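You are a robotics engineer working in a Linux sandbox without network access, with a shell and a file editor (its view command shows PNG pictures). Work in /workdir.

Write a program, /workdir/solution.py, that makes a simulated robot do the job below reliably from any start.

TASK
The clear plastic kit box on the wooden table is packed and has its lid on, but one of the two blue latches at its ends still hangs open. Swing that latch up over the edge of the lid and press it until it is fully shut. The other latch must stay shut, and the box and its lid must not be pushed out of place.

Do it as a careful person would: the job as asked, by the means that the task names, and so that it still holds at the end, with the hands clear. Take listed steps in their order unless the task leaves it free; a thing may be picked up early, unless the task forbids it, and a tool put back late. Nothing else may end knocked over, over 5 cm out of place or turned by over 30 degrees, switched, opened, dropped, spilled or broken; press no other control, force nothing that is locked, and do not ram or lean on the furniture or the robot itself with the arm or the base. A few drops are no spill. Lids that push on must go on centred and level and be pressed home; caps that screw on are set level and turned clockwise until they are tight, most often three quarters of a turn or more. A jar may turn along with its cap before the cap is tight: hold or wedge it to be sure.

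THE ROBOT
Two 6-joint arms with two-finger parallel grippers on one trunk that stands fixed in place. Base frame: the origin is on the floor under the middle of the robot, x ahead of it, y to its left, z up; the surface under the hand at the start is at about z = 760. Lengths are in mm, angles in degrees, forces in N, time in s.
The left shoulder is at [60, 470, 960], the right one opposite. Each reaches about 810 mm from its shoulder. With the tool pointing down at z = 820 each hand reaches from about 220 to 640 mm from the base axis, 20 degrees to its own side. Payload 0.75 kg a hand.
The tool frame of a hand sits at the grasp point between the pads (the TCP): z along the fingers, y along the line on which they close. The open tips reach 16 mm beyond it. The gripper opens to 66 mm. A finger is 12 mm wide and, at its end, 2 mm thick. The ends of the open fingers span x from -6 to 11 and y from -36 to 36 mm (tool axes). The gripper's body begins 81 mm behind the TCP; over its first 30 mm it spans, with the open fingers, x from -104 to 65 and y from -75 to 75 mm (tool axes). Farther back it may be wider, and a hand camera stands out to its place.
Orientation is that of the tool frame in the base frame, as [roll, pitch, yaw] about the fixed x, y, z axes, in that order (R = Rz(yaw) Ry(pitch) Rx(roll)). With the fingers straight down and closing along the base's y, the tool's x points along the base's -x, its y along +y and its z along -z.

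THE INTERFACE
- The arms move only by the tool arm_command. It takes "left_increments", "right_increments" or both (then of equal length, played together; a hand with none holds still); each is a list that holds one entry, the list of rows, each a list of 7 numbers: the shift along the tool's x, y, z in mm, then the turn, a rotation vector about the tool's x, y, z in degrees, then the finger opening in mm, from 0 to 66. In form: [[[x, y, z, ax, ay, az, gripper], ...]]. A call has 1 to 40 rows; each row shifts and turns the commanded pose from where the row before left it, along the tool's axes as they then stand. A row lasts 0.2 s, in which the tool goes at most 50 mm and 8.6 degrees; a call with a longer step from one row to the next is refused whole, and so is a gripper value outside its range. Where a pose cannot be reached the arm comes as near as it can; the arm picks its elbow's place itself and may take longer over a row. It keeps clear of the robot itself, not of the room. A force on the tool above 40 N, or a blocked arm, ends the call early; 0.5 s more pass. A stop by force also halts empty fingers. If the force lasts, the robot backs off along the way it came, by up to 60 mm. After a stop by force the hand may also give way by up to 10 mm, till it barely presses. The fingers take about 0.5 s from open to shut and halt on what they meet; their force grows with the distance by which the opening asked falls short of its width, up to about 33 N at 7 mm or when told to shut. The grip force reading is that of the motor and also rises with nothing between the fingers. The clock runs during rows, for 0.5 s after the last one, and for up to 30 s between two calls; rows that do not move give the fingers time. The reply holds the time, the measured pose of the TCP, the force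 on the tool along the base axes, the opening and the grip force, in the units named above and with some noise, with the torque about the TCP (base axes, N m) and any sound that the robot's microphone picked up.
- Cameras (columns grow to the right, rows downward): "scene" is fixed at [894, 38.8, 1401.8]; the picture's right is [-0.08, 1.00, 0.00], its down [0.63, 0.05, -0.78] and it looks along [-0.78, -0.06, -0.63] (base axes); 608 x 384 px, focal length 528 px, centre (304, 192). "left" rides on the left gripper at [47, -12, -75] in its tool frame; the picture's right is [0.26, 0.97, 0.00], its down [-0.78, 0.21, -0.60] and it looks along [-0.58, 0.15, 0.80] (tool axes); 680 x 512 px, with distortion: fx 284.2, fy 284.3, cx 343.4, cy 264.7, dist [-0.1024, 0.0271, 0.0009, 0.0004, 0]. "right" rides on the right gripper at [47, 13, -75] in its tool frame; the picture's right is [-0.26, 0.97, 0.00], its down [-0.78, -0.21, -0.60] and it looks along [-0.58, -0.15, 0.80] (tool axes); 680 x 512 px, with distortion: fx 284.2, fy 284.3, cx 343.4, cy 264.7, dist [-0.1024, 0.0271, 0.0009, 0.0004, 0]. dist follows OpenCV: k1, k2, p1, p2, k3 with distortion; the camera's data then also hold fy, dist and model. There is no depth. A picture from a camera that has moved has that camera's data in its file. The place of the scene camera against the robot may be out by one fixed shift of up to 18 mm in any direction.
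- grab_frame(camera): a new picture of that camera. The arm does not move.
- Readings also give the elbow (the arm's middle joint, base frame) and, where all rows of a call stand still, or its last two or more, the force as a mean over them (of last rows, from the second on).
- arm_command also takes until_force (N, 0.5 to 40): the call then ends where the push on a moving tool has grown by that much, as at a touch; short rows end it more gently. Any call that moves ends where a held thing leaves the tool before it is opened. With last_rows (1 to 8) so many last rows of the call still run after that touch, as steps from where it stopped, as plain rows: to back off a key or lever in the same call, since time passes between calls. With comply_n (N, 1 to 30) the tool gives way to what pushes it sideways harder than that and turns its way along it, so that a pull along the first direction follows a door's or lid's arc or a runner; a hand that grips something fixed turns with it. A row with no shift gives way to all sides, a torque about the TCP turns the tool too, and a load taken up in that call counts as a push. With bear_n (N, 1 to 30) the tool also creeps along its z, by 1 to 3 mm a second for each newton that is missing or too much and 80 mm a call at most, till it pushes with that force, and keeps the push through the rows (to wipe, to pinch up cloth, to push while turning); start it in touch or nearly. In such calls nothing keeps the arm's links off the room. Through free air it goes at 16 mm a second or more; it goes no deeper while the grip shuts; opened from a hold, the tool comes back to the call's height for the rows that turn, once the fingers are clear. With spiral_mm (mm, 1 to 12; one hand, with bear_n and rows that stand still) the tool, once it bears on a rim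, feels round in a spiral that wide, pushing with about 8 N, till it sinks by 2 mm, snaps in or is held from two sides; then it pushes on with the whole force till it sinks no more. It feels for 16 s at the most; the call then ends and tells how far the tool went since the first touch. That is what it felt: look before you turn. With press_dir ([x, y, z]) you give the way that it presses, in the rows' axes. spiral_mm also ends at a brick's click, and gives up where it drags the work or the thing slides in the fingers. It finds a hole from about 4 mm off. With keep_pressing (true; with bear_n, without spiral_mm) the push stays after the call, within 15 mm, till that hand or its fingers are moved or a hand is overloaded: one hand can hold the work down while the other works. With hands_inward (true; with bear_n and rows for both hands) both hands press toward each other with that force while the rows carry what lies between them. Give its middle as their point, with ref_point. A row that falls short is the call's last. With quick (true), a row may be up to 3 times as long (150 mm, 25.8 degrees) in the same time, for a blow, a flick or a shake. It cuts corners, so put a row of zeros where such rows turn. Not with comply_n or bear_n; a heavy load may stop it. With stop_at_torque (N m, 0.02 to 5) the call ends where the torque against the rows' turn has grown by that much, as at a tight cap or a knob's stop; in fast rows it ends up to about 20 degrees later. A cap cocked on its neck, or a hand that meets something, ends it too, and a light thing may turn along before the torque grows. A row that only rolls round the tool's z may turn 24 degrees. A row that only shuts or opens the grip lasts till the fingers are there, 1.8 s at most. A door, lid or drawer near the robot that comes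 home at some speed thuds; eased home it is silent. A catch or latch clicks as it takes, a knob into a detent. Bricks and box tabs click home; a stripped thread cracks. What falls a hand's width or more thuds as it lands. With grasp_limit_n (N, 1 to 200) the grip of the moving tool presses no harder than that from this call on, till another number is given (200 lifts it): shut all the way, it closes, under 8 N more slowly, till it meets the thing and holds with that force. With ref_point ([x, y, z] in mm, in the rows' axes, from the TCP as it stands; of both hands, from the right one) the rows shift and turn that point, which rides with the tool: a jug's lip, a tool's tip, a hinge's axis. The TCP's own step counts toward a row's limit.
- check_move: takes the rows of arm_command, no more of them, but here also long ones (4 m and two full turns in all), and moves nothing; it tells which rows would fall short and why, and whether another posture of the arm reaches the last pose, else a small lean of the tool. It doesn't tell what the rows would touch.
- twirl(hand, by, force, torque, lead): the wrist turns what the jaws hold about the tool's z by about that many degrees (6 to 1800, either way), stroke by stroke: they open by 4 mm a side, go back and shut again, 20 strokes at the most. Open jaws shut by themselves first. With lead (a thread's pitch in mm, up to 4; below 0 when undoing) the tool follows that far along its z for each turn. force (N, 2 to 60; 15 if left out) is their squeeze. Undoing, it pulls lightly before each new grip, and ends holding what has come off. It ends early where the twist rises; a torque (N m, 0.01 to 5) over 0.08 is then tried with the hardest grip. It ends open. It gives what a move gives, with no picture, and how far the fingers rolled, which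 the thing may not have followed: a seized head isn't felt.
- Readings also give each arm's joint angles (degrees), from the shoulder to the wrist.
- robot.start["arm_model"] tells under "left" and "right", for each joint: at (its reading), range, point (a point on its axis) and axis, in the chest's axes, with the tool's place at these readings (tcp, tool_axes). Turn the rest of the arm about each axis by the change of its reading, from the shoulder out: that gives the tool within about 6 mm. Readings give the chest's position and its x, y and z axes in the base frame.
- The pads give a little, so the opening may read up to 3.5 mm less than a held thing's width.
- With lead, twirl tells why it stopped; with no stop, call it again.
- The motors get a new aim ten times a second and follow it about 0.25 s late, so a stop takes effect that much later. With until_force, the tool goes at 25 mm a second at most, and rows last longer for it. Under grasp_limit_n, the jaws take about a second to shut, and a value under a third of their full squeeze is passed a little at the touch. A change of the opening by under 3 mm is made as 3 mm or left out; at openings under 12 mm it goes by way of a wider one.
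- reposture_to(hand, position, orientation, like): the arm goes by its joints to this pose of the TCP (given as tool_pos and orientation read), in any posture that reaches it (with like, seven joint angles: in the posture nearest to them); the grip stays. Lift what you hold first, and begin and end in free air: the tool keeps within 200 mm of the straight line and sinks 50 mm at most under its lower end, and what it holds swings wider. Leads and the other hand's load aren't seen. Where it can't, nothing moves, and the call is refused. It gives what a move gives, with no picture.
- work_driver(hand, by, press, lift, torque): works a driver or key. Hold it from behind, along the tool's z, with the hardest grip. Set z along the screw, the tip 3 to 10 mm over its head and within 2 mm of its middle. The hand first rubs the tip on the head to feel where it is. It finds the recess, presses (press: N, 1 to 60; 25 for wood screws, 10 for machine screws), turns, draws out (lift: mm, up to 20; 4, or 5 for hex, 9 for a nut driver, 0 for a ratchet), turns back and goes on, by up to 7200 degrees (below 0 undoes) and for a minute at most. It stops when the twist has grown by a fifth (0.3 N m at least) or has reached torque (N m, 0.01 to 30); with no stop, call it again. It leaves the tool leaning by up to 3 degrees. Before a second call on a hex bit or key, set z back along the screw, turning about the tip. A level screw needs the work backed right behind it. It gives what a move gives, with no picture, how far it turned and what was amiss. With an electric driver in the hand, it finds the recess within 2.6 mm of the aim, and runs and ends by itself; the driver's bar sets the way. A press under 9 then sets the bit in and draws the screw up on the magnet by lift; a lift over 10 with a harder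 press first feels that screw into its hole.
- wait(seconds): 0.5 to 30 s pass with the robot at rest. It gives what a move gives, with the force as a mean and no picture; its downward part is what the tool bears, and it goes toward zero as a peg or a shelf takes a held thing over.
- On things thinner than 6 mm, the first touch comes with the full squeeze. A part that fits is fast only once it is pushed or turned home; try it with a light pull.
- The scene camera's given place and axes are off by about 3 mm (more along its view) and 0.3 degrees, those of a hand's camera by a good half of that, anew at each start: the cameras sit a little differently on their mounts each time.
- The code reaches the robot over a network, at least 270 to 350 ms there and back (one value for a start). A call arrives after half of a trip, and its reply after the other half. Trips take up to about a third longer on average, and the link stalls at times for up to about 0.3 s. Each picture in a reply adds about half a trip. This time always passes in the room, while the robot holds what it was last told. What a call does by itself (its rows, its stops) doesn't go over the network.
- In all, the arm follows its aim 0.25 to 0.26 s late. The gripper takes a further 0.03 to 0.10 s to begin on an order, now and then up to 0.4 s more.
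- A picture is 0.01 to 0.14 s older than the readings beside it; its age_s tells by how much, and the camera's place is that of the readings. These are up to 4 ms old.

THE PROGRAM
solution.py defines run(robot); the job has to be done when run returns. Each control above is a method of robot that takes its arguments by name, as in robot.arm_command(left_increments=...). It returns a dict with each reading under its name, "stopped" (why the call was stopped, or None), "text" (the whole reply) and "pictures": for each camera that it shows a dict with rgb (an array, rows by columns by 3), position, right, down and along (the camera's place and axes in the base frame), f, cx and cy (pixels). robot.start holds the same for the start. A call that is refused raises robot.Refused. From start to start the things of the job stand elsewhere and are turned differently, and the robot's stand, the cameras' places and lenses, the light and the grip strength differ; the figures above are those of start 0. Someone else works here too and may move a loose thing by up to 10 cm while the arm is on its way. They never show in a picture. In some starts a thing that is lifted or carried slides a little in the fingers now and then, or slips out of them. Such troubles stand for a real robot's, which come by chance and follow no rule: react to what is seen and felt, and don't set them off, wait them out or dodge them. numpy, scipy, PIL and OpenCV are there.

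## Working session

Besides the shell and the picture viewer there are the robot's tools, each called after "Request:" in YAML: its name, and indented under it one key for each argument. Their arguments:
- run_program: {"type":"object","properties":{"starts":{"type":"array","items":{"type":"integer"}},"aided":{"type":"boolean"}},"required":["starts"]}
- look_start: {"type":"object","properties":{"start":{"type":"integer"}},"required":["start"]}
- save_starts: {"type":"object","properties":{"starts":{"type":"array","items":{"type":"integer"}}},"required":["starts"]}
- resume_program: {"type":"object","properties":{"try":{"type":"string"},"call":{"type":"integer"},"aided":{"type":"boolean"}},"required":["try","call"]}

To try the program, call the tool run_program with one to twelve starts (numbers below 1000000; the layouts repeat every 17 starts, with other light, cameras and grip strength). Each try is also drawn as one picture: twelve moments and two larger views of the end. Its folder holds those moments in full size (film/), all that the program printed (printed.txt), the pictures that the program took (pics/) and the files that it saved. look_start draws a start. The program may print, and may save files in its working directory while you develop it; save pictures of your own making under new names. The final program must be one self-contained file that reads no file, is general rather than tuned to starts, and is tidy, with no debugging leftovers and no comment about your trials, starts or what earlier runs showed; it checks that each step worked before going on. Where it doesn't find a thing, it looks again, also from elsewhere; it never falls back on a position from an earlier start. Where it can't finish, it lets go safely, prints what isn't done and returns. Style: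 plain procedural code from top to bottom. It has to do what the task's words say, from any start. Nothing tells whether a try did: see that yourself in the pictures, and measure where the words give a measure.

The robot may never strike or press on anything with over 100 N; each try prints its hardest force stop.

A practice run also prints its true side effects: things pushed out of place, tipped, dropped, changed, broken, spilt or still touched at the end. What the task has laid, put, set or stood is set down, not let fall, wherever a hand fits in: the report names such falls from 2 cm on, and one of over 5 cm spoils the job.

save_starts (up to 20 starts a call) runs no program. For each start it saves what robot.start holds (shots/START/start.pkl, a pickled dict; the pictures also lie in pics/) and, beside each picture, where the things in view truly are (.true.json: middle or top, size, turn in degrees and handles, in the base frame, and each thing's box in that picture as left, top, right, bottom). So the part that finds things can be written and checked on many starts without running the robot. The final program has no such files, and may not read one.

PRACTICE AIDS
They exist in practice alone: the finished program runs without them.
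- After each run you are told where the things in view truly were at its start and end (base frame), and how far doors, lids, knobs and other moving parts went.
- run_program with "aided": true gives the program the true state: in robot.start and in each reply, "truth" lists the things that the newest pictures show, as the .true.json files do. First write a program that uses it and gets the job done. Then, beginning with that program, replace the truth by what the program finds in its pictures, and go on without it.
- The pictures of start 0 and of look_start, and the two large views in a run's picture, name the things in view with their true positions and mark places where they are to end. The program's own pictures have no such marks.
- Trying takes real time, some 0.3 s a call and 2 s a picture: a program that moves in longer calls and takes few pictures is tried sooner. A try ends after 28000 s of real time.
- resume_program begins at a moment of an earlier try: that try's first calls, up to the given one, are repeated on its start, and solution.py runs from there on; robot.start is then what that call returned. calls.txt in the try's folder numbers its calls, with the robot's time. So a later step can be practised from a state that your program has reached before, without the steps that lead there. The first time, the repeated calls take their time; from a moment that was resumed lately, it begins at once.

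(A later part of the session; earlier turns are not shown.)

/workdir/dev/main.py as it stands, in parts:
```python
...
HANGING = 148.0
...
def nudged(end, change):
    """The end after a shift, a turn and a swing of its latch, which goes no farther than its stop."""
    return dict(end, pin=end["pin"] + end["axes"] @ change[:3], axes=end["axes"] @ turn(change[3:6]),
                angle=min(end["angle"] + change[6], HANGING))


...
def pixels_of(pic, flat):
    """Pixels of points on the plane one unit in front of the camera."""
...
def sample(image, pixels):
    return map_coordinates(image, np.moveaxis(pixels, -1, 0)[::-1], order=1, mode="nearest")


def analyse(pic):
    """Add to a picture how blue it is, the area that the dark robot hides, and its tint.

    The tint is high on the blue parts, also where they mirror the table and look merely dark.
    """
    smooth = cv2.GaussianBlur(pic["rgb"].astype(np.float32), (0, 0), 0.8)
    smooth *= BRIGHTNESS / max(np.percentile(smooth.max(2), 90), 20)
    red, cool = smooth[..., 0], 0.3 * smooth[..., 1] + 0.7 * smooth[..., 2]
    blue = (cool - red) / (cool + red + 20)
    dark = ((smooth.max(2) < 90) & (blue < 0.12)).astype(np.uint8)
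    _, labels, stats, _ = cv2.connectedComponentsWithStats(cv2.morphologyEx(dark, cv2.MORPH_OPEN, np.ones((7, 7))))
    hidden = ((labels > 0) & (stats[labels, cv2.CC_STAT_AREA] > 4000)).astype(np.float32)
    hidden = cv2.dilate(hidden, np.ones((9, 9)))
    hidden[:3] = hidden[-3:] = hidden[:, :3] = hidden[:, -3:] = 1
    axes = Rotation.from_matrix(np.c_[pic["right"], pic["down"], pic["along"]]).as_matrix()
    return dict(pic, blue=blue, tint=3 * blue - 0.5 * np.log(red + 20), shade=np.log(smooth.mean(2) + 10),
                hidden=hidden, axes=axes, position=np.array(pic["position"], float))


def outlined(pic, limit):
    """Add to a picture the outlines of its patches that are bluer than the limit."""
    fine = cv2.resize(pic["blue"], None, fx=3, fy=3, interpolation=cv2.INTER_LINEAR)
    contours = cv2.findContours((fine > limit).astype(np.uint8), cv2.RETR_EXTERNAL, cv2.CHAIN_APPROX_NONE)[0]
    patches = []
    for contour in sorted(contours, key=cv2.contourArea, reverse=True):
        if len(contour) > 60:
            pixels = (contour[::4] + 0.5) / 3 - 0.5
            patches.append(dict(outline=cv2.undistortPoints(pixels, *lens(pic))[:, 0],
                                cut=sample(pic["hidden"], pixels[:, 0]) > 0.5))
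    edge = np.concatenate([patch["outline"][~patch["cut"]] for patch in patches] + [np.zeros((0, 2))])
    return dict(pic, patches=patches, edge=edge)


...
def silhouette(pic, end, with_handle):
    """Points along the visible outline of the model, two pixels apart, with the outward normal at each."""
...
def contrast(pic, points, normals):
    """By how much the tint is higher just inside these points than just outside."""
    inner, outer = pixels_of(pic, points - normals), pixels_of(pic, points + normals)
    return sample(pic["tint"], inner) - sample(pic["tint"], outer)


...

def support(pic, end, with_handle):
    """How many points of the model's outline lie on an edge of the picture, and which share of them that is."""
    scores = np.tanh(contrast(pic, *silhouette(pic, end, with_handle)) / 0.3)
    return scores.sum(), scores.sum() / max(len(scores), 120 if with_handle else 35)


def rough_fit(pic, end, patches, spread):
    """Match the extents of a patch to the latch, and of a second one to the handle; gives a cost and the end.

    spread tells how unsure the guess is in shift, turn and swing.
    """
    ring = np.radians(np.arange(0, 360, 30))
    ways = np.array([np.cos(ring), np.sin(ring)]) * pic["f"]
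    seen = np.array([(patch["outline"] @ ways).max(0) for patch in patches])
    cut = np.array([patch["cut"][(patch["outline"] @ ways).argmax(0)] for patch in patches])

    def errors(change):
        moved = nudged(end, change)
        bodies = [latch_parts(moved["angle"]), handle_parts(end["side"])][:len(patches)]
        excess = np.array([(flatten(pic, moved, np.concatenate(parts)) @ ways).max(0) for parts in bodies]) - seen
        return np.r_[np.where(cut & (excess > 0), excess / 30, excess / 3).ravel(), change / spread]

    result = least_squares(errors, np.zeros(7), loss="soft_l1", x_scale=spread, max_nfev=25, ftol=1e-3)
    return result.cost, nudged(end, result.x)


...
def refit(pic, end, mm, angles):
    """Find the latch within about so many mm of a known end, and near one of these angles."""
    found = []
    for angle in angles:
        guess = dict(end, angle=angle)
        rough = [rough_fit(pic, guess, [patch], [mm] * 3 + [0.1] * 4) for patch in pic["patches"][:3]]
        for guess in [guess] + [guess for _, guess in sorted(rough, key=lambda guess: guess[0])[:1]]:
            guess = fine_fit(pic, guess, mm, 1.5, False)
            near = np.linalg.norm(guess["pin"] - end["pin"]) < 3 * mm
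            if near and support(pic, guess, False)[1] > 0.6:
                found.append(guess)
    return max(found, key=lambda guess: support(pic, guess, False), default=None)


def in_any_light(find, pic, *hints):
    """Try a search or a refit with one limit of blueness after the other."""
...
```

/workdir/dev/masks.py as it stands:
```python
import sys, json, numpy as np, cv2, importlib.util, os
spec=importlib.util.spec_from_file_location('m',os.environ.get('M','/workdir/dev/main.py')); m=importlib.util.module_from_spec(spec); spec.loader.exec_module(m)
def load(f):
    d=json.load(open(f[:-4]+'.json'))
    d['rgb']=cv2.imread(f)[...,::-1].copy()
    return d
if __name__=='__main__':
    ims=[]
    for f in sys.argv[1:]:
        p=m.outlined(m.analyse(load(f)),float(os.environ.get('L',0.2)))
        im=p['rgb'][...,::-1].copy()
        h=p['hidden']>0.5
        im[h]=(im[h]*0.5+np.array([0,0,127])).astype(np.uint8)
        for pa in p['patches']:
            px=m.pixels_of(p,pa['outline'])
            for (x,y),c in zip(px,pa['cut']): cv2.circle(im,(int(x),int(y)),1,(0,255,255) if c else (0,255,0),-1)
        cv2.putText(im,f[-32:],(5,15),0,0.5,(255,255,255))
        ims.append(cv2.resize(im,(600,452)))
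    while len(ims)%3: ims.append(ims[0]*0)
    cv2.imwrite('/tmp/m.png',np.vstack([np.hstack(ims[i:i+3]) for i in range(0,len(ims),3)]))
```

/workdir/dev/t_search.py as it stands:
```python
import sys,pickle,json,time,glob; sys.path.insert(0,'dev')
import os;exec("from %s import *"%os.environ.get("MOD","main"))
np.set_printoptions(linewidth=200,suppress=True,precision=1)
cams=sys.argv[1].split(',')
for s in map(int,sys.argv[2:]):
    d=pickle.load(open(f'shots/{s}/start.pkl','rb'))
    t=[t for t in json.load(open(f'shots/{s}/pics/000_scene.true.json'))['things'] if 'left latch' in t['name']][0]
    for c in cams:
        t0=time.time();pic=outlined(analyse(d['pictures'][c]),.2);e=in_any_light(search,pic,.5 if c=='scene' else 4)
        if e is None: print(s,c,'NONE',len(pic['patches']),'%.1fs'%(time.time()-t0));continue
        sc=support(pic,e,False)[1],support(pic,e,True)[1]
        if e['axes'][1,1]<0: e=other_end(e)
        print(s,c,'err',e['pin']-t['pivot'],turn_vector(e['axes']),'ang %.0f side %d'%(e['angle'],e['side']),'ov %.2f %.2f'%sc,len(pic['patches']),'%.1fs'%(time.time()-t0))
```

```bash
cd /workdir; cat > /tmp/x.py <<'E'
import sys,pickle,json,numpy as np,cv2
sys.path.insert(0,'dev')
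out=[]
for run,i,g in [('012_start10',14,1.3),('012_start10',19,1.3),('012_start10',20,1.3),('012_start10',14,1),('012_start10',19,1),('012_start10',20,1)]:
    tag,h,e,P,true=pickle.load(open(f'runs/{run}/log.pkl','rb'))[i]
    rgb=np.clip(P['rgb']*float(g),0,255).astype(np.uint8)
    f=f'/tmp/c_{run}_{i}_{g}.png';cv2.imwrite(f,rgb[...,::-1]);out.append(f)
    json.dump({k:(np.array(v).tolist() if not isinstance(v,str) else v) for k,v in P.items() if k!='rgb'},open(f[:-4]+'.json','w'))
print(' '.join(out))
E
python dev/masks.py $(python /tmp/x.py)
cat > /tmp/y.py <<'E'
import sys,glob; sys.path.insert(0,'dev')
from masks import *
np.set_printoptions(linewidth=200,suppress=True,precision=1)
for f in sorted(glob.glob('runs/015_start3517/pics/*_right.png')):
    p=m.analyse(load(f)); e=m.in_any_light(m.search,p,4,np.array([0,-1,0]))
    print(f[-13:], None if e is None else (e['pin'],round(e['angle'],1),'%.2f %.2f'%(m.support(p,e,False)[1],m.support(p,e,True)[1])))
E
python /tmp/y.py
```

```text
000_right.png (array([ 526.3, -350.7,  907.8]), np.float64(0.8), '0.72 0.92')
004_right.png (array([ 521.8, -377.9,  892.1]), np.float64(-0.2), '0.93 0.94')
006_right.png (array([ 521.1, -379.6,  893. ]), np.float64(0.1), '0.94 0.95')
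009_right.png (array([ 523.5, -374.7,  891.3]), np.float64(-0.6), '0.91 0.92')
012_right.png (array([ 522.1, -377.4,  892.4]), np.float64(-0.2), '0.92 0.93')
019_right.png (array([ 514. , -370.3,  879.9]), np.float64(1.7), '0.93 0.90')
089_right.png (array([ 522.1, -376.5,  892.7]), np.float64(-0.4), '0.93 0.94')
092_right.png (array([ 521.3, -378.7,  893.9]), np.float64(0.2), '0.94 0.95')
094_right.png (array([ 523.5, -374.3,  891.1]), np.float64(-0.9), '0.92 0.93')
120_right.png (array([ 513. , -376.5,  889.4]), np.float64(-1.8), '0.95 0.94')
126_right.png (array([ 512.4, -364.4,  879.5]), np.float64(10.3), '0.63 0.77')
136_right.png (array([ 524.6, -378.7,  897.8]), np.float64(-1.2), '0.92 0.92')
138_right.png (array([ 524.2, -379.6,  899.6]), np.float64(-0.7), '0.93 0.94')
141_right.png (array([ 525.9, -376.6,  895.8]), np.float64(-1.5), '0.92 0.92')
144_right.png (array([ 524.6, -378.6,  898.1]), np.float64(-0.9), '0.93 0.93')
146_right.png (array([ 524. , -380. ,  899.4]), np.float64(-0.9), '0.93 0.94')
148_right.png (array([ 526.1, -376.9,  895.9]), np.float64(-1.5), '0.93 0.92')
152_right.png (array([ 524.6, -378.9,  898.2]), np.float64(-0.8), '0.93 0.93')
154_right.png (array([ 523.8, -380.2,  899.7]), np.float64(-0.6), '0.93 0.94')
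156_right.png (array([ 525.7, -377.1,  895.8]), np.float64(-1.4), '0.94 0.93')
```

View /tmp/m.png

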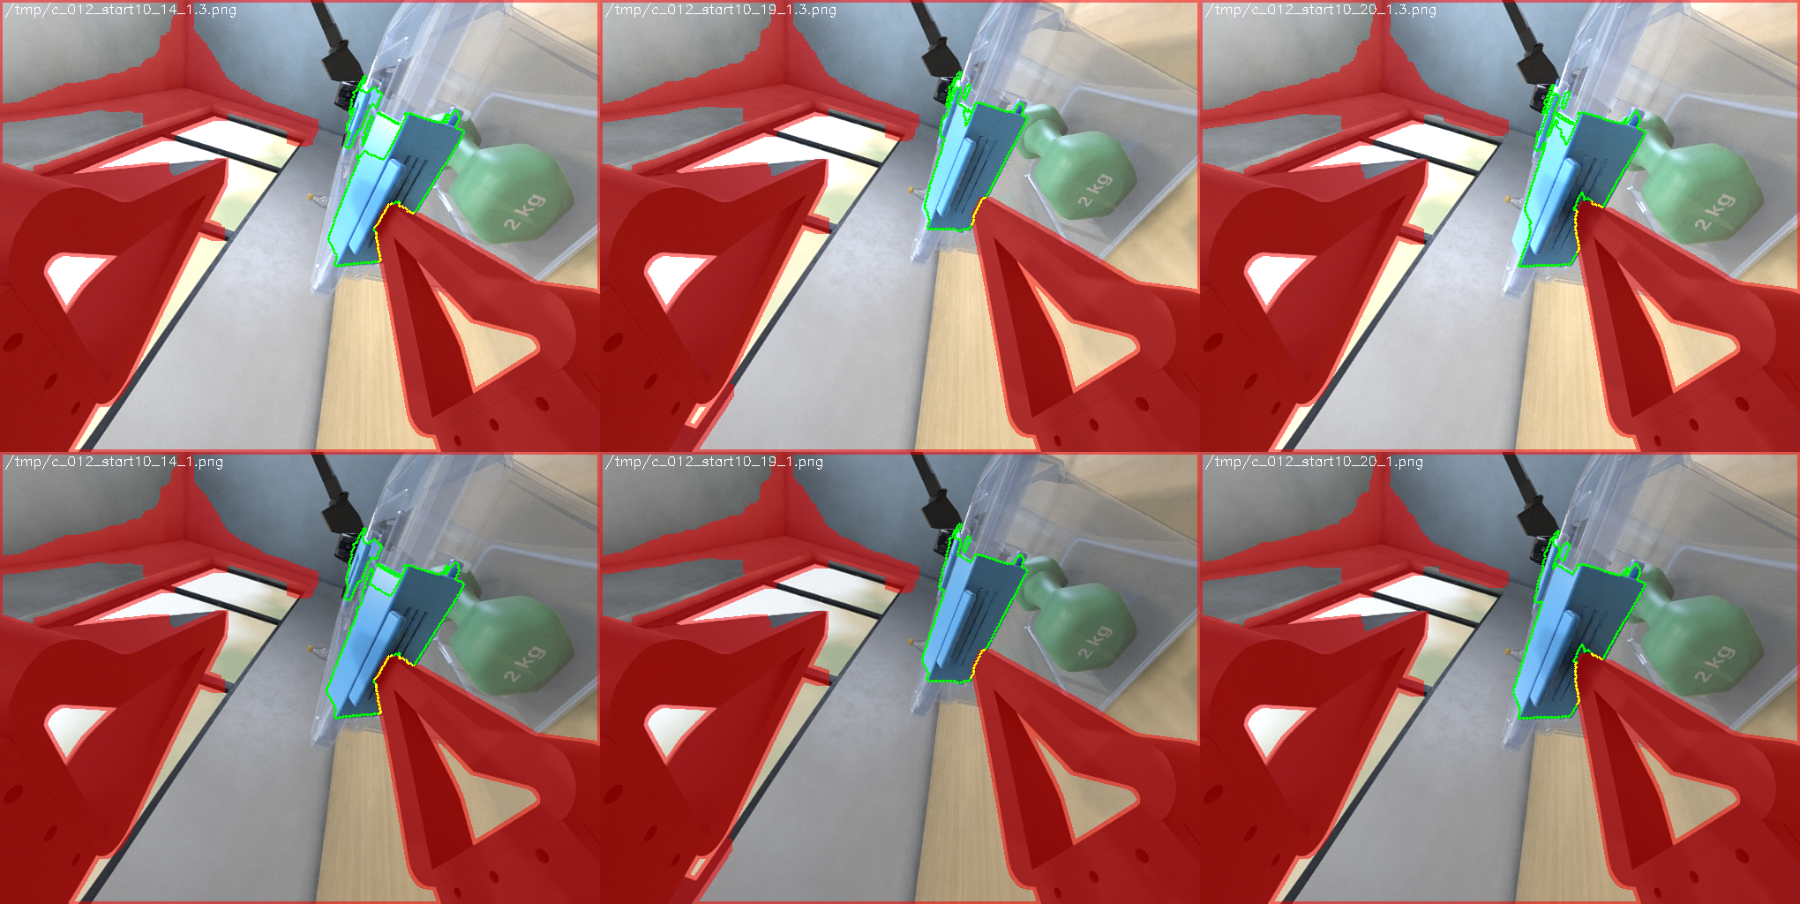

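```bash
cd /workdir; cat > /tmp/z.py <<'E'
import sys,pickle,glob; sys.path.insert(0,'dev')
from main import *
np.set_printoptions(linewidth=200,suppress=True,precision=2)
rows=[]
for f in sorted(glob.glob('runs/01[12]_*/log.pkl')):
    for i,(tag,h,e,P,true) in enumerate(pickle.load(open(f,'rb'))):
        r=[]
        for g in (1,1.15,1.3,1.5):
            p=analyse(dict(P,rgb=np.clip(P['rgb']*float(g),0,255).astype(np.uint8)))
            r.append(support(p,e,False)[1])
        rows.append((r[0],f.split('/')[1],i,tag,h,round(e['angle']),np.array(r)))
for r in sorted(rows)[:16]: print(r[1:])
print(np.percentile([r[-1] for r in rows],[0,5,50],axis=0))
E
python /tmp/z.py
```

```text
('012_start10', 14, 'look', 'left', 32, array([0.67, 0.62, 0.57, 0.52], dtype=float32))
('012_start10', 18, 'look', 'left', 33, array([0.67, 0.67, 0.65, 0.62], dtype=float32))
('012_start10', 21, 'look', 'left', 24, array([0.71, 0.66, 0.57, 0.47], dtype=float32))
('012_start10', 12, 'look', 'left', 101, array([0.71, 0.71, 0.72, 0.72], dtype=float32))
('012_start8', 20, 'look', 'left', 26, array([0.72, 0.71, 0.67, 0.59], dtype=float32))
('012_start10', 20, 'look', 'left', 28, array([0.72, 0.67, 0.59, 0.5 ], dtype=float32))
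('012_start10', 19, 'look', 'left', 29, array([0.72, 0.69, 0.61, 0.52], dtype=float32))
('011_start6', 7, 'look', 'left', 26, array([0.75, 0.75, 0.71, 0.63], dtype=float32))
('011_start7', 7, 'look', 'left', 23, array([0.75, 0.72, 0.67, 0.58], dtype=float32))
('011_start2', 7, 'look', 'left', 23, array([0.76, 0.75, 0.74, 0.67], dtype=float32))
('011_start1', 6, 'look', 'left', 100, array([0.76, 0.76, 0.77, 0.78], dtype=float32))
('011_start1', 7, 'look', 'left', 22, array([0.76, 0.76, 0.76, 0.72], dtype=float32))
('012_start8', 18, 'look', 'left', 24, array([0.77, 0.76, 0.74, 0.69], dtype=float32))
('011_start9', 6, 'look', 'left', 105, array([0.77, 0.77, 0.77, 0.76], dtype=float32))
('012_start8', 13, 'look', 'left', 25, array([0.77, 0.75, 0.7 , 0.62], dtype=float32))
('012_start10', 16, 'survey', 'left', 26, array([0.77, 0.75, 0.73, 0.68], dtype=float32))
[[0.67 0.62 0.57 0.47]
 [0.73 0.72 0.67 0.6 ]
 [0.89 0.88 0.87 0.85]]
```

```bash
cd /workdir; cat > /tmp/z.py <<'E'
import sys,pickle,glob; sys.path.insert(0,'dev')
src=open('dev/main.py').read().replace('support(pic, guess, False)[1] > 0.6','support(pic, guess, False)[1] > 0.2')
exec(src)
np.set_printoptions(linewidth=200,suppress=True,precision=2)
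mm=float(sys.argv[1]);rng=np.random.default_rng(1);rows=[]
for f in sorted(glob.glob('runs/01[12]_*/log.pkl')):
    for i,(tag,h,e,P,true) in enumerate(pickle.load(open(f,'rb'))):
        if tag!='look': continue
        p=outlined(analyse(P),.2)
        for k in range(2):
            a=rng.uniform(0,6.3);d=rng.uniform(4*mm,6*mm+30)
            pr=nudged(e,np.r_[d*np.cos(a),d*np.sin(a),0,0,0,0,0])
            g=refit(p,pr,mm,np.unique(np.clip(e['angle']+np.array([-15,0,15]),0,HANGING)))
            rows.append((0,0,d) if g is None else (support(p,g,False)[1],np.linalg.norm(g['pin']-e['pin']),d))
rows=np.array(rows);w=rows[(rows[:,1]>6)]
print(mm,len(rows),'wrong',len(w),[(t,int((w[:,0]>t).sum())) for t in (.3,.4,.45,.5,.55,.6,.7)])
print(w[np.argsort(-w[:,0])[:10]].T)
E
export OMP_NUM_THREADS=1; python /tmp/z.py 3 > /tmp/a.txt & python /tmp/z.py 15; wait; cat /tmp/a.txt
```

```text
15.0 164 wrong 36 [(0.3, 22), (0.4, 12), (0.45, 7), (0.5, 3), (0.55, 1), (0.6, 1), (0.7, 0)]
[[  0.61   0.53   0.51   0.49   0.48   0.48   0.46   0.45   0.43   0.43]
 [ 48.09  39.16  70.04 102.56 102.77  54.27 105.29  79.47  74.11  66.63]
 [ 81.59  72.7   88.31  90.57 113.13  80.51 117.82 111.68  96.31  86.57]]
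3.0 164 wrong 129 [(0.3, 85), (0.4, 33), (0.45, 19), (0.5, 7), (0.55, 5), (0.6, 2), (0.7, 0)]
[[ 0.66  0.61  0.57  0.56  0.56  0.53  0.51  0.49  0.49  0.49]
 [10.18 10.45 43.17 10.62 16.95 12.84 30.33 10.81 19.65 27.86]
 [12.86 15.52 43.88 12.81 19.62 17.98 31.37 14.1  21.97 28.99]]
```

```bash
cd /workdir; cp dev/main.py dev/main_v4.py; python - <<'E'
s=open('dev/main.py').read()
old=s[s.index('def support('):s.index('def rough_fit')]
new='''def support(pic, end, with_handle):
    """How many points of the model's outline lie on an edge of the picture, and which share of them that is.

    An edge that is missing where glare washes the picture out counts only half against the share.
    """
    points, normals = silhouette(pic, end, with_handle)
    scores = np.tanh(contrast(pic, points, normals) / 0.3)
    excused = 0.5 * (1 - scores) * sample(pic["glare"], pixels_of(pic, points - normals))
    return scores.sum(), scores.sum() / max(len(scores) - excused.sum(), 120 if with_handle else 35)


'''
s=s.replace(old,new)
s=s.replace('''                hidden=hidden, axes=axes,''','''                glare=(pic["rgb"][..., 2] > 245).astype(np.float32), hidden=hidden, axes=axes,
               ''')
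open('/tmp/main_g.py','w').write(s)
open('/tmp/main_h.py','w').write(s.replace('0.5 * (1 - scores)','(1 - np.maximum(scores,0))'))
E
cat > /tmp/z.py <<'E'
import sys,pickle,glob
src=open(sys.argv[1]).read().replace('support(pic, guess, False)[1] > 0.6','support(pic, guess, False)[1] > 0.2')
exec(src)
np.set_printoptions(linewidth=200,suppress=True,precision=2)
L=[x for f in sorted(glob.glob('runs/01[12]_*/log.pkl')) for x in pickle.load(open(f,'rb'))]
G=lambda P,g: analyse(dict(P,rgb=np.clip(P['rgb']*float(g),0,255).astype(np.uint8)))
print(sys.argv[1],np.percentile([[support(G(P,g),e,False)[1] for g in (1,1.15,1.3,1.5)] for tag,h,e,P,true in L],[0,5,50],axis=0))
for g0 in (1,1.3):
    mm=3;rng=np.random.default_rng(1);rows=[]
    for tag,h,e,P,true in L:
        if tag!='look': continue
        p=outlined(G(P,g0),.2)
        for k in range(2):
            a=rng.uniform(0,6.3);d=rng.uniform(4*mm,6*mm+30)
            pr=nudged(e,np.r_[d*np.cos(a),d*np.sin(a),0,0,0,0,0])
            g=refit(p,pr,mm,np.unique(np.clip(e['angle']+np.array([-15,0,15]),0,HANGING)))
            rows.append((0,0,d) if g is None else (support(p,g,False)[1],np.linalg.norm(g['pin']-e['pin']),d))
    rows=np.array(rows);w=rows[(rows[:,1]>6)]
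    print(g0,len(rows),'wrong',len(w),[(t,int((w[:,0]>t).sum())) for t in (.3,.4,.45,.5,.55,.6,.7)])
E
export OMP_NUM_THREADS=1; timeout 570 python /tmp/z.py /tmp/main_g.py > /tmp/a.txt & timeout 570 python /tmp/z.py /tmp/main_h.py; wait; cat /tmp/a.txt
```

```text
/tmp/main_h.py [[0.67 0.68 0.68 0.69]
 [0.76 0.78 0.79 0.81]
 [0.9  0.92 0.93 0.94]]
1 164 wrong 130 [(0.3, 85), (0.4, 36), (0.45, 22), (0.5, 9), (0.55, 5), (0.6, 2), (0.7, 0)]
1.3 164 wrong 136 [(0.3, 99), (0.4, 52), (0.45, 34), (0.5, 21), (0.55, 12), (0.6, 8), (0.7, 5)]
/tmp/main_g.py [[0.67 0.67 0.67 0.63]
 [0.75 0.76 0.75 0.7 ]
 [0.9  0.9  0.9  0.9 ]]
1 164 wrong 130 [(0.3, 85), (0.4, 36), (0.45, 20), (0.5, 7), (0.55, 5), (0.6, 2), (0.7, 0)]
1.3 164 wrong 136 [(0.3, 91), (0.4, 40), (0.45, 25), (0.5, 15), (0.55, 7), (0.6, 3), (0.7, 2)]
```

```bash
cd /workdir; python - <<'E'
s=open('/tmp/main_g.py').read()
a=s.index('    return dict(pic, blue=blue'); b=s.index('def outlined')
s=s[:a]+'''    return dict(pic, blue=blue, tint=3 * blue - 0.5 * np.log(red + 20), shade=np.log(smooth.mean(2) + 10),
                glare=(pic["rgb"][..., 2] > 245).astype(np.float32), hidden=hidden, axes=axes,
                position=np.array(pic["position"], float))


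'''+s[b:]
s=s.replace('Add to a picture how blue it is, the area that the dark robot hides, and its tint.','Add to a picture how blue it is, its tint, its glare, and the area that the dark robot hides.')
open('dev/main.py','w').write(s)
E
awk 'length>120' dev/main.py; python -m pyflakes dev/main.py 2>&1 | head
export OMP_NUM_THREADS=1; (timeout 570 python dev/t_light.py main 1,0,0,0 1.3,0,0,0 1.4,0.06,0,0.8 > /tmp/a.txt &  timeout 570 python dev/t_search.py scene $(seq 0 36) > /tmp/b.txt; wait); cat /tmp/a.txt /tmp/b.txt
```

```text
python3.13: No module named pyflakes
main 1,0,0,0 n 130 bad 0 median [0.1 0.1] p95 [1.3 2. ] []
main 1.3,0,0,0 n 130 bad 0 median [0.2 0.3] p95 [1.4 2. ] []
main 1.4,0.06,0,0.8 n 130 bad 1 median [0.3 0.5] p95 [1.6 2.8] [('012_start10', 1, 'survey', 'l', 3.5, 117, 148)]
0 scene err [13.7  0.2 -5.4] [ 0.1 -0.   0.2] ang 148 side 1 ov 0.79 0.92 2 1.8s
1 scene err [-8.1 -0.5 -8.2] [ 0.1  0.  -0.1] ang 148 side 1 ov 0.84 0.93 3 2.5s
2 scene err [-13.4   1.8  -9.7] [-0.1  0.  -0.5] ang 113 side 1 ov 0.81 0.90 3 2.6s
3 scene err [-7.6  4.8 -3.5] [-0.  -0.   0.3] ang 148 side 1 ov 0.90 0.94 3 2.5s
4 scene err [ 5.  -7.5 -3.5] [-0.   0.1  0.1] ang 118 side 1 ov 0.83 0.88 3 2.6s
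5 scene err [ 2.2 -9.3 -4. ] [-0.  -0.  -0.8] ang 106 side 1 ov 0.68 0.85 2 1.8s
6 scene err [-10.5  12.2  -4.5] [0. 0. 0.] ang 148 side 1 ov 0.84 0.92 3 2.5s
7 scene err [ -0.  -10.1  -3.8] [-0.1  0.   0. ] ang 148 side 1 ov 0.91 0.95 3 2.5s
8 scene err [ 5.7 -2.8 -5.2] [-0.  -0.  -0.2] ang 148 side 1 ov 0.93 0.96 3 2.4s
9 scene err [-2.  -4.9 -7.3] [ 0.  -0.1  0.2] ang 148 side 1 ov 0.94 0.94 4 2.5s
10 scene err [-4.6 -0.6 -0.8] [ 0.  -0.   0.1] ang 148 side 1 ov 0.89 0.93 3 2.6s
11 scene err [-4.1  7.8 -6.7] [ 0.  -0.   0.4] ang 148 side 1 ov 0.75 0.91 3 2.7s
12 scene err [ 6.5 -4.7 -6.8] [0.1 0.  0. ] ang 148 side 1 ov 0.61 0.86 3 2.7s
13 scene err [-12.3  -2.9  -3.3] [-0.1  0.  -0.3] ang 148 side 1 ov 0.78 0.91 3 2.8s
14 scene err [14.1 -5.4 -5.9] [-0.1 -0.   0.3] ang 148 side 1 ov 0.91 0.95 3 2.7s
15 scene err [ 6.5  8.7 -6.7] [ 0.  -0.   0.1] ang 148 side 1 ov 0.87 0.93 3 2.6s
16 scene err [ 7.  -4.1 -0.7] [-0.   0.   0.1] ang 148 side 1 ov 0.81 0.93 3 2.7s
17 scene err [ 6.5 -7.  -6.5] [-0.2  0.  -0. ] ang 148 side 1 ov 0.91 0.95 5 2.8s
18 scene err [-12.9   7.5  -4.3] [0.  0.  0.1] ang 148 side 1 ov 0.79 0.90 3 2.7s
19 scene err [-0.7 10.  -6.1] [ 0.1 -0.1 -0.3] ang 148 side 1 ov 0.79 0.91 3 2.8s
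20 scene err [-4.5 11.4 -1.9] [-0.  -0.   0.4] ang 148 side 1 ov 0.81 0.92 3 2.7s
21 scene err [-2.9  9.1 -4.5] [0.1 0.  0.3] ang 148 side 1 ov 0.79 0.91 3 2.6s
22 scene err [-7.8 -4.5 -3. ] [-0.   0.   0.3] ang 148 side 1 ov 0.92 0.95 3 2.7s
23 scene err [11.5 -2.4 -1.7] [ 0. -0. -0.] ang 148 side 1 ov 0.94 0.96 3 2.6s
24 scene err [ -3.3 -11.8  -3.4] [ 0.  -0.1  0.3] ang 148 side 1 ov 0.79 0.90 2 2.2s
25 scene err [  0.4 -13.9  -4.2] [ 0.  -0.   0.2] ang 148 side 1 ov 0.89 0.95 3 3.0s
26 scene err [ 1.6  9.7 -8.9] [ 0.2 -0.1  0.1] ang 148 side 1 ov 0.93 0.95 3 2.9s
27 scene err [ 9.9  5.1 -6.5] [0.1 0.  0.3] ang 148 side 1 ov 0.86 0.94 3 3.2s
28 scene err [-6.1 -6.1  1.7] [ 0.1  0.  -0. ] ang 148 side 1 ov 0.83 0.93 3 2.9s
29 scene err [-9.9  8.6 -4.7] [-0.1  0.   0.4] ang 0 side 1 ov 0.60 0.94 5 2.5s
30 scene err [-5.3 -1.3 -4.7] [-0.   0.   0.7] ang 148 side 1 ov 0.92 0.95 3 2.7s
31 scene err [  0.4 -13.7  -4.9] [-0.1 -0.  -0.9] ang 109 side 1 ov 0.72 0.87 2 1.9s
32 scene err [  3.  -11.4  -1.7] [-0.1  0.   0.3] ang 148 side 1 ov 0.92 0.96 2 1.9s
33 scene err [ 9.8  6.  -0.3] [ 0.1 -0.1  0.3] ang 148 side 1 ov 0.94 0.96 4 3.0s
34 scene err [-7.3 -3.  -2.4] [-0.1  0.   0.1] ang 148 side 1 ov 0.90 0.94 3 2.6s
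35 scene err [-7.8 -9.1 -7.1] [-0.1  0.   0.3] ang 148 side 1 ov 0.83 0.93 3 2.9s
36 scene err [ 4.4 -5.6 -2.7] [0.1 0.1 0.3] ang 148 side 1 ov 0.69 0.88 3 2.7s
```

```bash
cd /workdir; cp dev/main.py solution.py; python -c "import ast;ast.parse(open('solution.py').read())"; wc -l solution.py; python -c "
for s in (3517,5003,6121,8209,9419,15013,33331,61001,77003,150001,333337,654323): print(s,s%17,end=' | ')"
```

```text
668 solution.py
3517 15 | 5003 5 | 6121 1 | 8209 15 | 9419 1 | 15013 2 | 33331 11 | 61001 5 | 77003 10 | 150001 10 | 333337 1 | 654323 10 | 
```

Request:
run_program:
  starts: [3517,5003,6121,8209,9419,15013]

```text
start 3517: the program ran to its end; ended at 119 s after 63 calls; force stops 0; side effects: none; picture: runs/016_start3517/film.png
truly, at the start (base frame, mm): table box left latch middle [520.0, -27.0, 879.0], turned to 148.0 degrees (shut 0.0, open 150.0); table box carry handle middle [507.0, -200.0, 927.0], turned to -0.0 degrees (shut 0.0, open 92.0); box lid middle [520.0, -200.0, 916.0], turned -90.0 degrees; storage box middle [520.0, -200.0, 840.0], turned -90.0 degrees; table box right latch middle [520.0, -370.0, 918.0], turned to -0.0 degrees (shut 0.0, open 150.0); hand weight middle [520.0, -200.0, 798.0], turned -90.0 degrees
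truly, at the end (base frame, mm): table box left latch middle [519.0, -29.0, 918.0], turned to -0.0 degrees (shut 0.0, open 150.0); table box right latch middle [520.0, -369.0, 918.0], turned to -0.0 degrees (shut 0.0, open 150.0); table box carry handle middle [506.0, -198.0, 927.0], turned to -0.0 degrees (shut 0.0, open 92.0); box lid middle [520.0, -198.0, 916.0], turned -90.0 degrees; storage box middle [519.0, -199.0, 840.0], turned -90.0 degrees; hand weight middle [519.0, -199.0, 798.0], turned -90.0 degrees
truly, parts that move: table box left latch turns from 0 (shut) to 150 (open) degrees: 148 at the start, -0 to 148.2 on the way, -0 at the end; table box carry handle turns from 0 (shut) to 92 (open) degrees: -0 at the start, -0 to -0 on the way, -0 at the end; table box right latch turns from 0 (shut) to 150 (open) degrees: -0 at the start, -0 to -0 on the way, -0 at the end
Done: both latches are shut and the hands are clear.

start 5003: the program ran to its end; ended at 119 s after 62 calls; force stops 0; side effects: none; picture: runs/016_start5003/film.png
truly, at the start (base frame, mm): table box left latch middle [470.0, -27.0, 879.0], turned to 148.0 degrees (shut 0.0, open 150.0); table box carry handle middle [457.0, -200.0, 927.0], turned to -0.0 degrees (shut 0.0, open 92.0); box lid middle [470.0, -200.0, 916.0], turned -90.0 degrees; storage box middle [470.0, -200.0, 840.0], turned -90.0 degrees; table box right latch middle [470.0, -370.0, 918.0], turned to -0.0 degrees (shut 0.0, open 150.0); hand weight middle [470.0, -200.0, 798.0], turned -90.0 degrees
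truly, at the end (base frame, mm): table box left latch middle [470.0, -29.0, 918.0], turned to -0.0 degrees (shut 0.0, open 150.0); table box right latch middle [469.0, -369.0, 918.0], turned to -0.0 degrees (shut 0.0, open 150.0); table box carry handle middle [456.0, -199.0, 927.0], turned to -0.0 degrees (shut 0.0, open 92.0); box lid middle [470.0, -199.0, 916.0], turned -90.0 degrees; storage box middle [470.0, -199.0, 840.0], turned -90.0 degrees; hand weight middle [470.0, -199.0, 798.0], turned -90.0 degrees
truly, parts that move: table box left latch turns from 0 (shut) to 150 (open) degrees: 148 at the start, -0 to 148.1 on the way, -0 at the end; table box carry handle turns from 0 (shut) to 92 (open) degrees: -0 at the start, -0 to -0 on the way, -0 at the end; table box right latch turns from 0 (shut) to 150 (open) degrees: -0 at the start, -0 to -0 on the way, -0 at the end
Done: both latches are shut and the hands are clear.

start 6121: the program ran to its end; ended at 122 s after 63 calls; force stops 0; side effects: none; picture: runs/016_start6121/film.png
truly, at the start (base frame, mm): table box left latch middle [470.0, -27.0, 879.0], turned to 148.0 degrees (shut 0.0, open 150.0); table box carry handle middle [457.0, -200.0, 927.0], turned to -0.0 degrees (shut 0.0, open 92.0); box lid middle [470.0, -200.0, 916.0], turned -90.0 degrees; storage box middle [470.0, -200.0, 840.0], turned -90.0 degrees; table box right latch middle [470.0, -370.0, 918.0], turned to -0.0 degrees (shut 0.0, open 150.0); hand weight middle [470.0, -200.0, 798.0], turned -90.0 degrees
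truly, at the end (base frame, mm): table box left latch middle [469.0, -29.0, 918.0], turned to -0.0 degrees (shut 0.0, open 150.0); table box right latch middle [470.0, -368.0, 918.0], turned to -0.0 degrees (shut 0.0, open 150.0); table box carry handle middle [456.0, -198.0, 927.0], turned to -0.0 degrees (shut 0.0, open 92.0); box lid middle [470.0, -198.0, 916.0], turned -90.0 degrees; storage box middle [470.0, -198.0, 840.0], turned -90.0 degrees; hand weight middle [470.0, -198.0, 798.0], turned -90.0 degrees
truly, parts that move: table box left latch turns from 0 (shut) to 150 (open) degrees: 148 at the start, -0 to 148.2 on the way, -0 at the end; table box carry handle turns from 0 (shut) to 92 (open) degrees: -0 at the start, -0 to -0 on the way, -0 at the end; table box right latch turns from 0 (shut) to 150 (open) degrees: -0 at the start, -0 to -0 on the way, -0 at the end
Done: both latches are shut and the hands are clear.

start 8209: the program ran to its end; ended at 117 s after 60 calls; force stops 0; side effects: none; picture: runs/016_start8209/film.png
truly, at the start (base frame, mm): table box left latch middle [520.0, -27.0, 879.0], turned to 148.0 degrees (shut 0.0, open 150.0); table box carry handle middle [507.0, -200.0, 927.0], turned to -0.0 degrees (shut 0.0, open 92.0); box lid middle [520.0, -200.0, 916.0], turned -90.0 degrees; storage box middle [520.0, -200.0, 840.0], turned -90.0 degrees; hand weight middle [520.0, -200.0, 798.0], turned -90.0 degrees; table box right latch middle [520.0, -370.0, 918.0], turned to -0.0 degrees (shut 0.0, open 150.0)
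truly, at the end (base frame, mm): table box left latch middle [519.0, -29.0, 918.0], turned to -0.0 degrees (shut 0.0, open 150.0); table box right latch middle [520.0, -369.0, 918.0], turned to -0.0 degrees (shut 0.0, open 150.0); table box carry handle middle [506.0, -199.0, 927.0], turned to -0.0 degrees (shut 0.0, open 92.0); box lid middle [519.0, -199.0, 916.0], turned -90.0 degrees; storage box middle [519.0, -199.0, 840.0], turned -90.0 degrees; hand weight middle [519.0, -199.0, 798.0], turned -90.0 degrees
truly, parts that move: table box left latch turns from 0 (shut) to 150 (open) degrees: 148 at the start, -0 to 148.2 on the way, -0 at the end; table box carry handle turns from 0 (shut) to 92 (open) degrees: -0 at the start, -0 to -0 on the way, -0 at the end; table box right latch turns from 0 (shut) to 150 (open) degrees: -0 at the start, -0 to -0 on the way, -0 at the end
Done: both latches are shut and the hands are clear.

start 9419: the program ran to its end; ended at 124 s after 65 calls; force stops 0; side effects: none; picture: runs/016_start9419/film.png
truly, at the start (base frame, mm): table box left latch middle [470.0, -27.0, 879.0], turned to 148.0 degrees (shut 0.0, open 150.0); table box carry handle middle [457.0, -200.0, 927.0], turned to -0.0 degrees (shut 0.0, open 92.0); box lid middle [470.0, -200.0, 916.0], turned -90.0 degrees; table box right latch middle [470.0, -370.0, 918.0], turned to -0.0 degrees (shut 0.0, open 150.0); storage box middle [470.0, -200.0, 840.0], turned -90.0 degrees; hand weight middle [470.0, -200.0, 798.0], turned -90.0 degrees
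truly, at the end (base frame, mm): table box left latch middle [469.0, -28.0, 918.0], turned to -0.0 degrees (shut 0.0, open 150.0); table box right latch middle [471.0, -367.0, 918.0], turned to -0.0 degrees (shut 0.0, open 150.0); table box carry handle middle [457.0, -197.0, 927.0], turned to -0.0 degrees (shut 0.0, open 92.0); box lid middle [470.0, -197.0, 916.0], turned -90.0 degrees; storage box middle [470.0, -197.0, 840.0], turned -90.0 degrees; hand weight middle [470.0, -197.0, 798.0], turned -90.0 degrees
truly, parts that move: table box left latch turns from 0 (shut) to 150 (open) degrees: 148 at the start, -0 to 148.2 on the way, -0 at the end; table box carry handle turns from 0 (shut) to 92 (open) degrees: -0 at the start, -0 to -0 on the way, -0 at the end; table box right latch turns from 0 (shut) to 150 (open) degrees: -0 at the start, -0 to -0 on the way, -0 at the end
Done: both latches are shut and the hands are clear.

start 15013: the program ran to its end; ended at 125 s after 64 calls; force stops 0; side effects: none; picture: runs/016_start15013/film.png
truly, at the start (base frame, mm): table box left latch middle [470.0, -27.0, 879.0], turned to 148.0 degrees (shut 0.0, open 150.0); table box carry handle middle [457.0, -200.0, 927.0], turned to -0.0 degrees (shut 0.0, open 92.0); box lid middle [470.0, -200.0, 916.0], turned -90.0 degrees; storage box middle [470.0, -200.0, 840.0], turned -90.0 degrees; table box right latch middle [470.0, -370.0, 918.0], turned to -0.0 degrees (shut 0.0, open 150.0); hand weight middle [470.0, -200.0, 798.0], turned -90.0 degrees
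truly, at the end (base frame, mm): table box left latch middle [469.0, -27.0, 918.0], turned to -0.0 degrees (shut 0.0, open 150.0); table box right latch middle [470.0, -367.0, 918.0], turned to -0.0 degrees (shut 0.0, open 150.0); table box carry handle middle [456.0, -197.0, 927.0], turned to -0.0 degrees (shut 0.0, open 92.0); box lid middle [469.0, -197.0, 916.0], turned -90.0 degrees; storage box middle [469.0, -197.0, 840.0], turned -90.0 degrees; hand weight middle [469.0, -197.0, 798.0], turned -90.0 degrees
truly, parts that move: table box left latch turns from 0 (shut) to 150 (open) degrees: 148 at the start, -0 to 148.2 on the way, -0 at the end; table box carry handle turns from 0 (shut) to 92 (open) degrees: -0 at the start, -0 to -0 on the way, -0 at the end; table box right latch turns from 0 (shut) to 150 (open) degrees: -0 at the start, -0 to -0 on the way, -0 at the end
Done: both latches are shut and the hands are clear.
```

```bash
python -c "
import random
random.seed(7)
print([17*random.randrange(1000,58000)+k for k in (0,3,4,6,7,8,9,10,11,12,13,14,16)])"
```

```text
[377774, 185065, 456879, 742209, 70795, 97707, 932000, 614033, 121867, 424417, 666294, 81631, 582351]
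```

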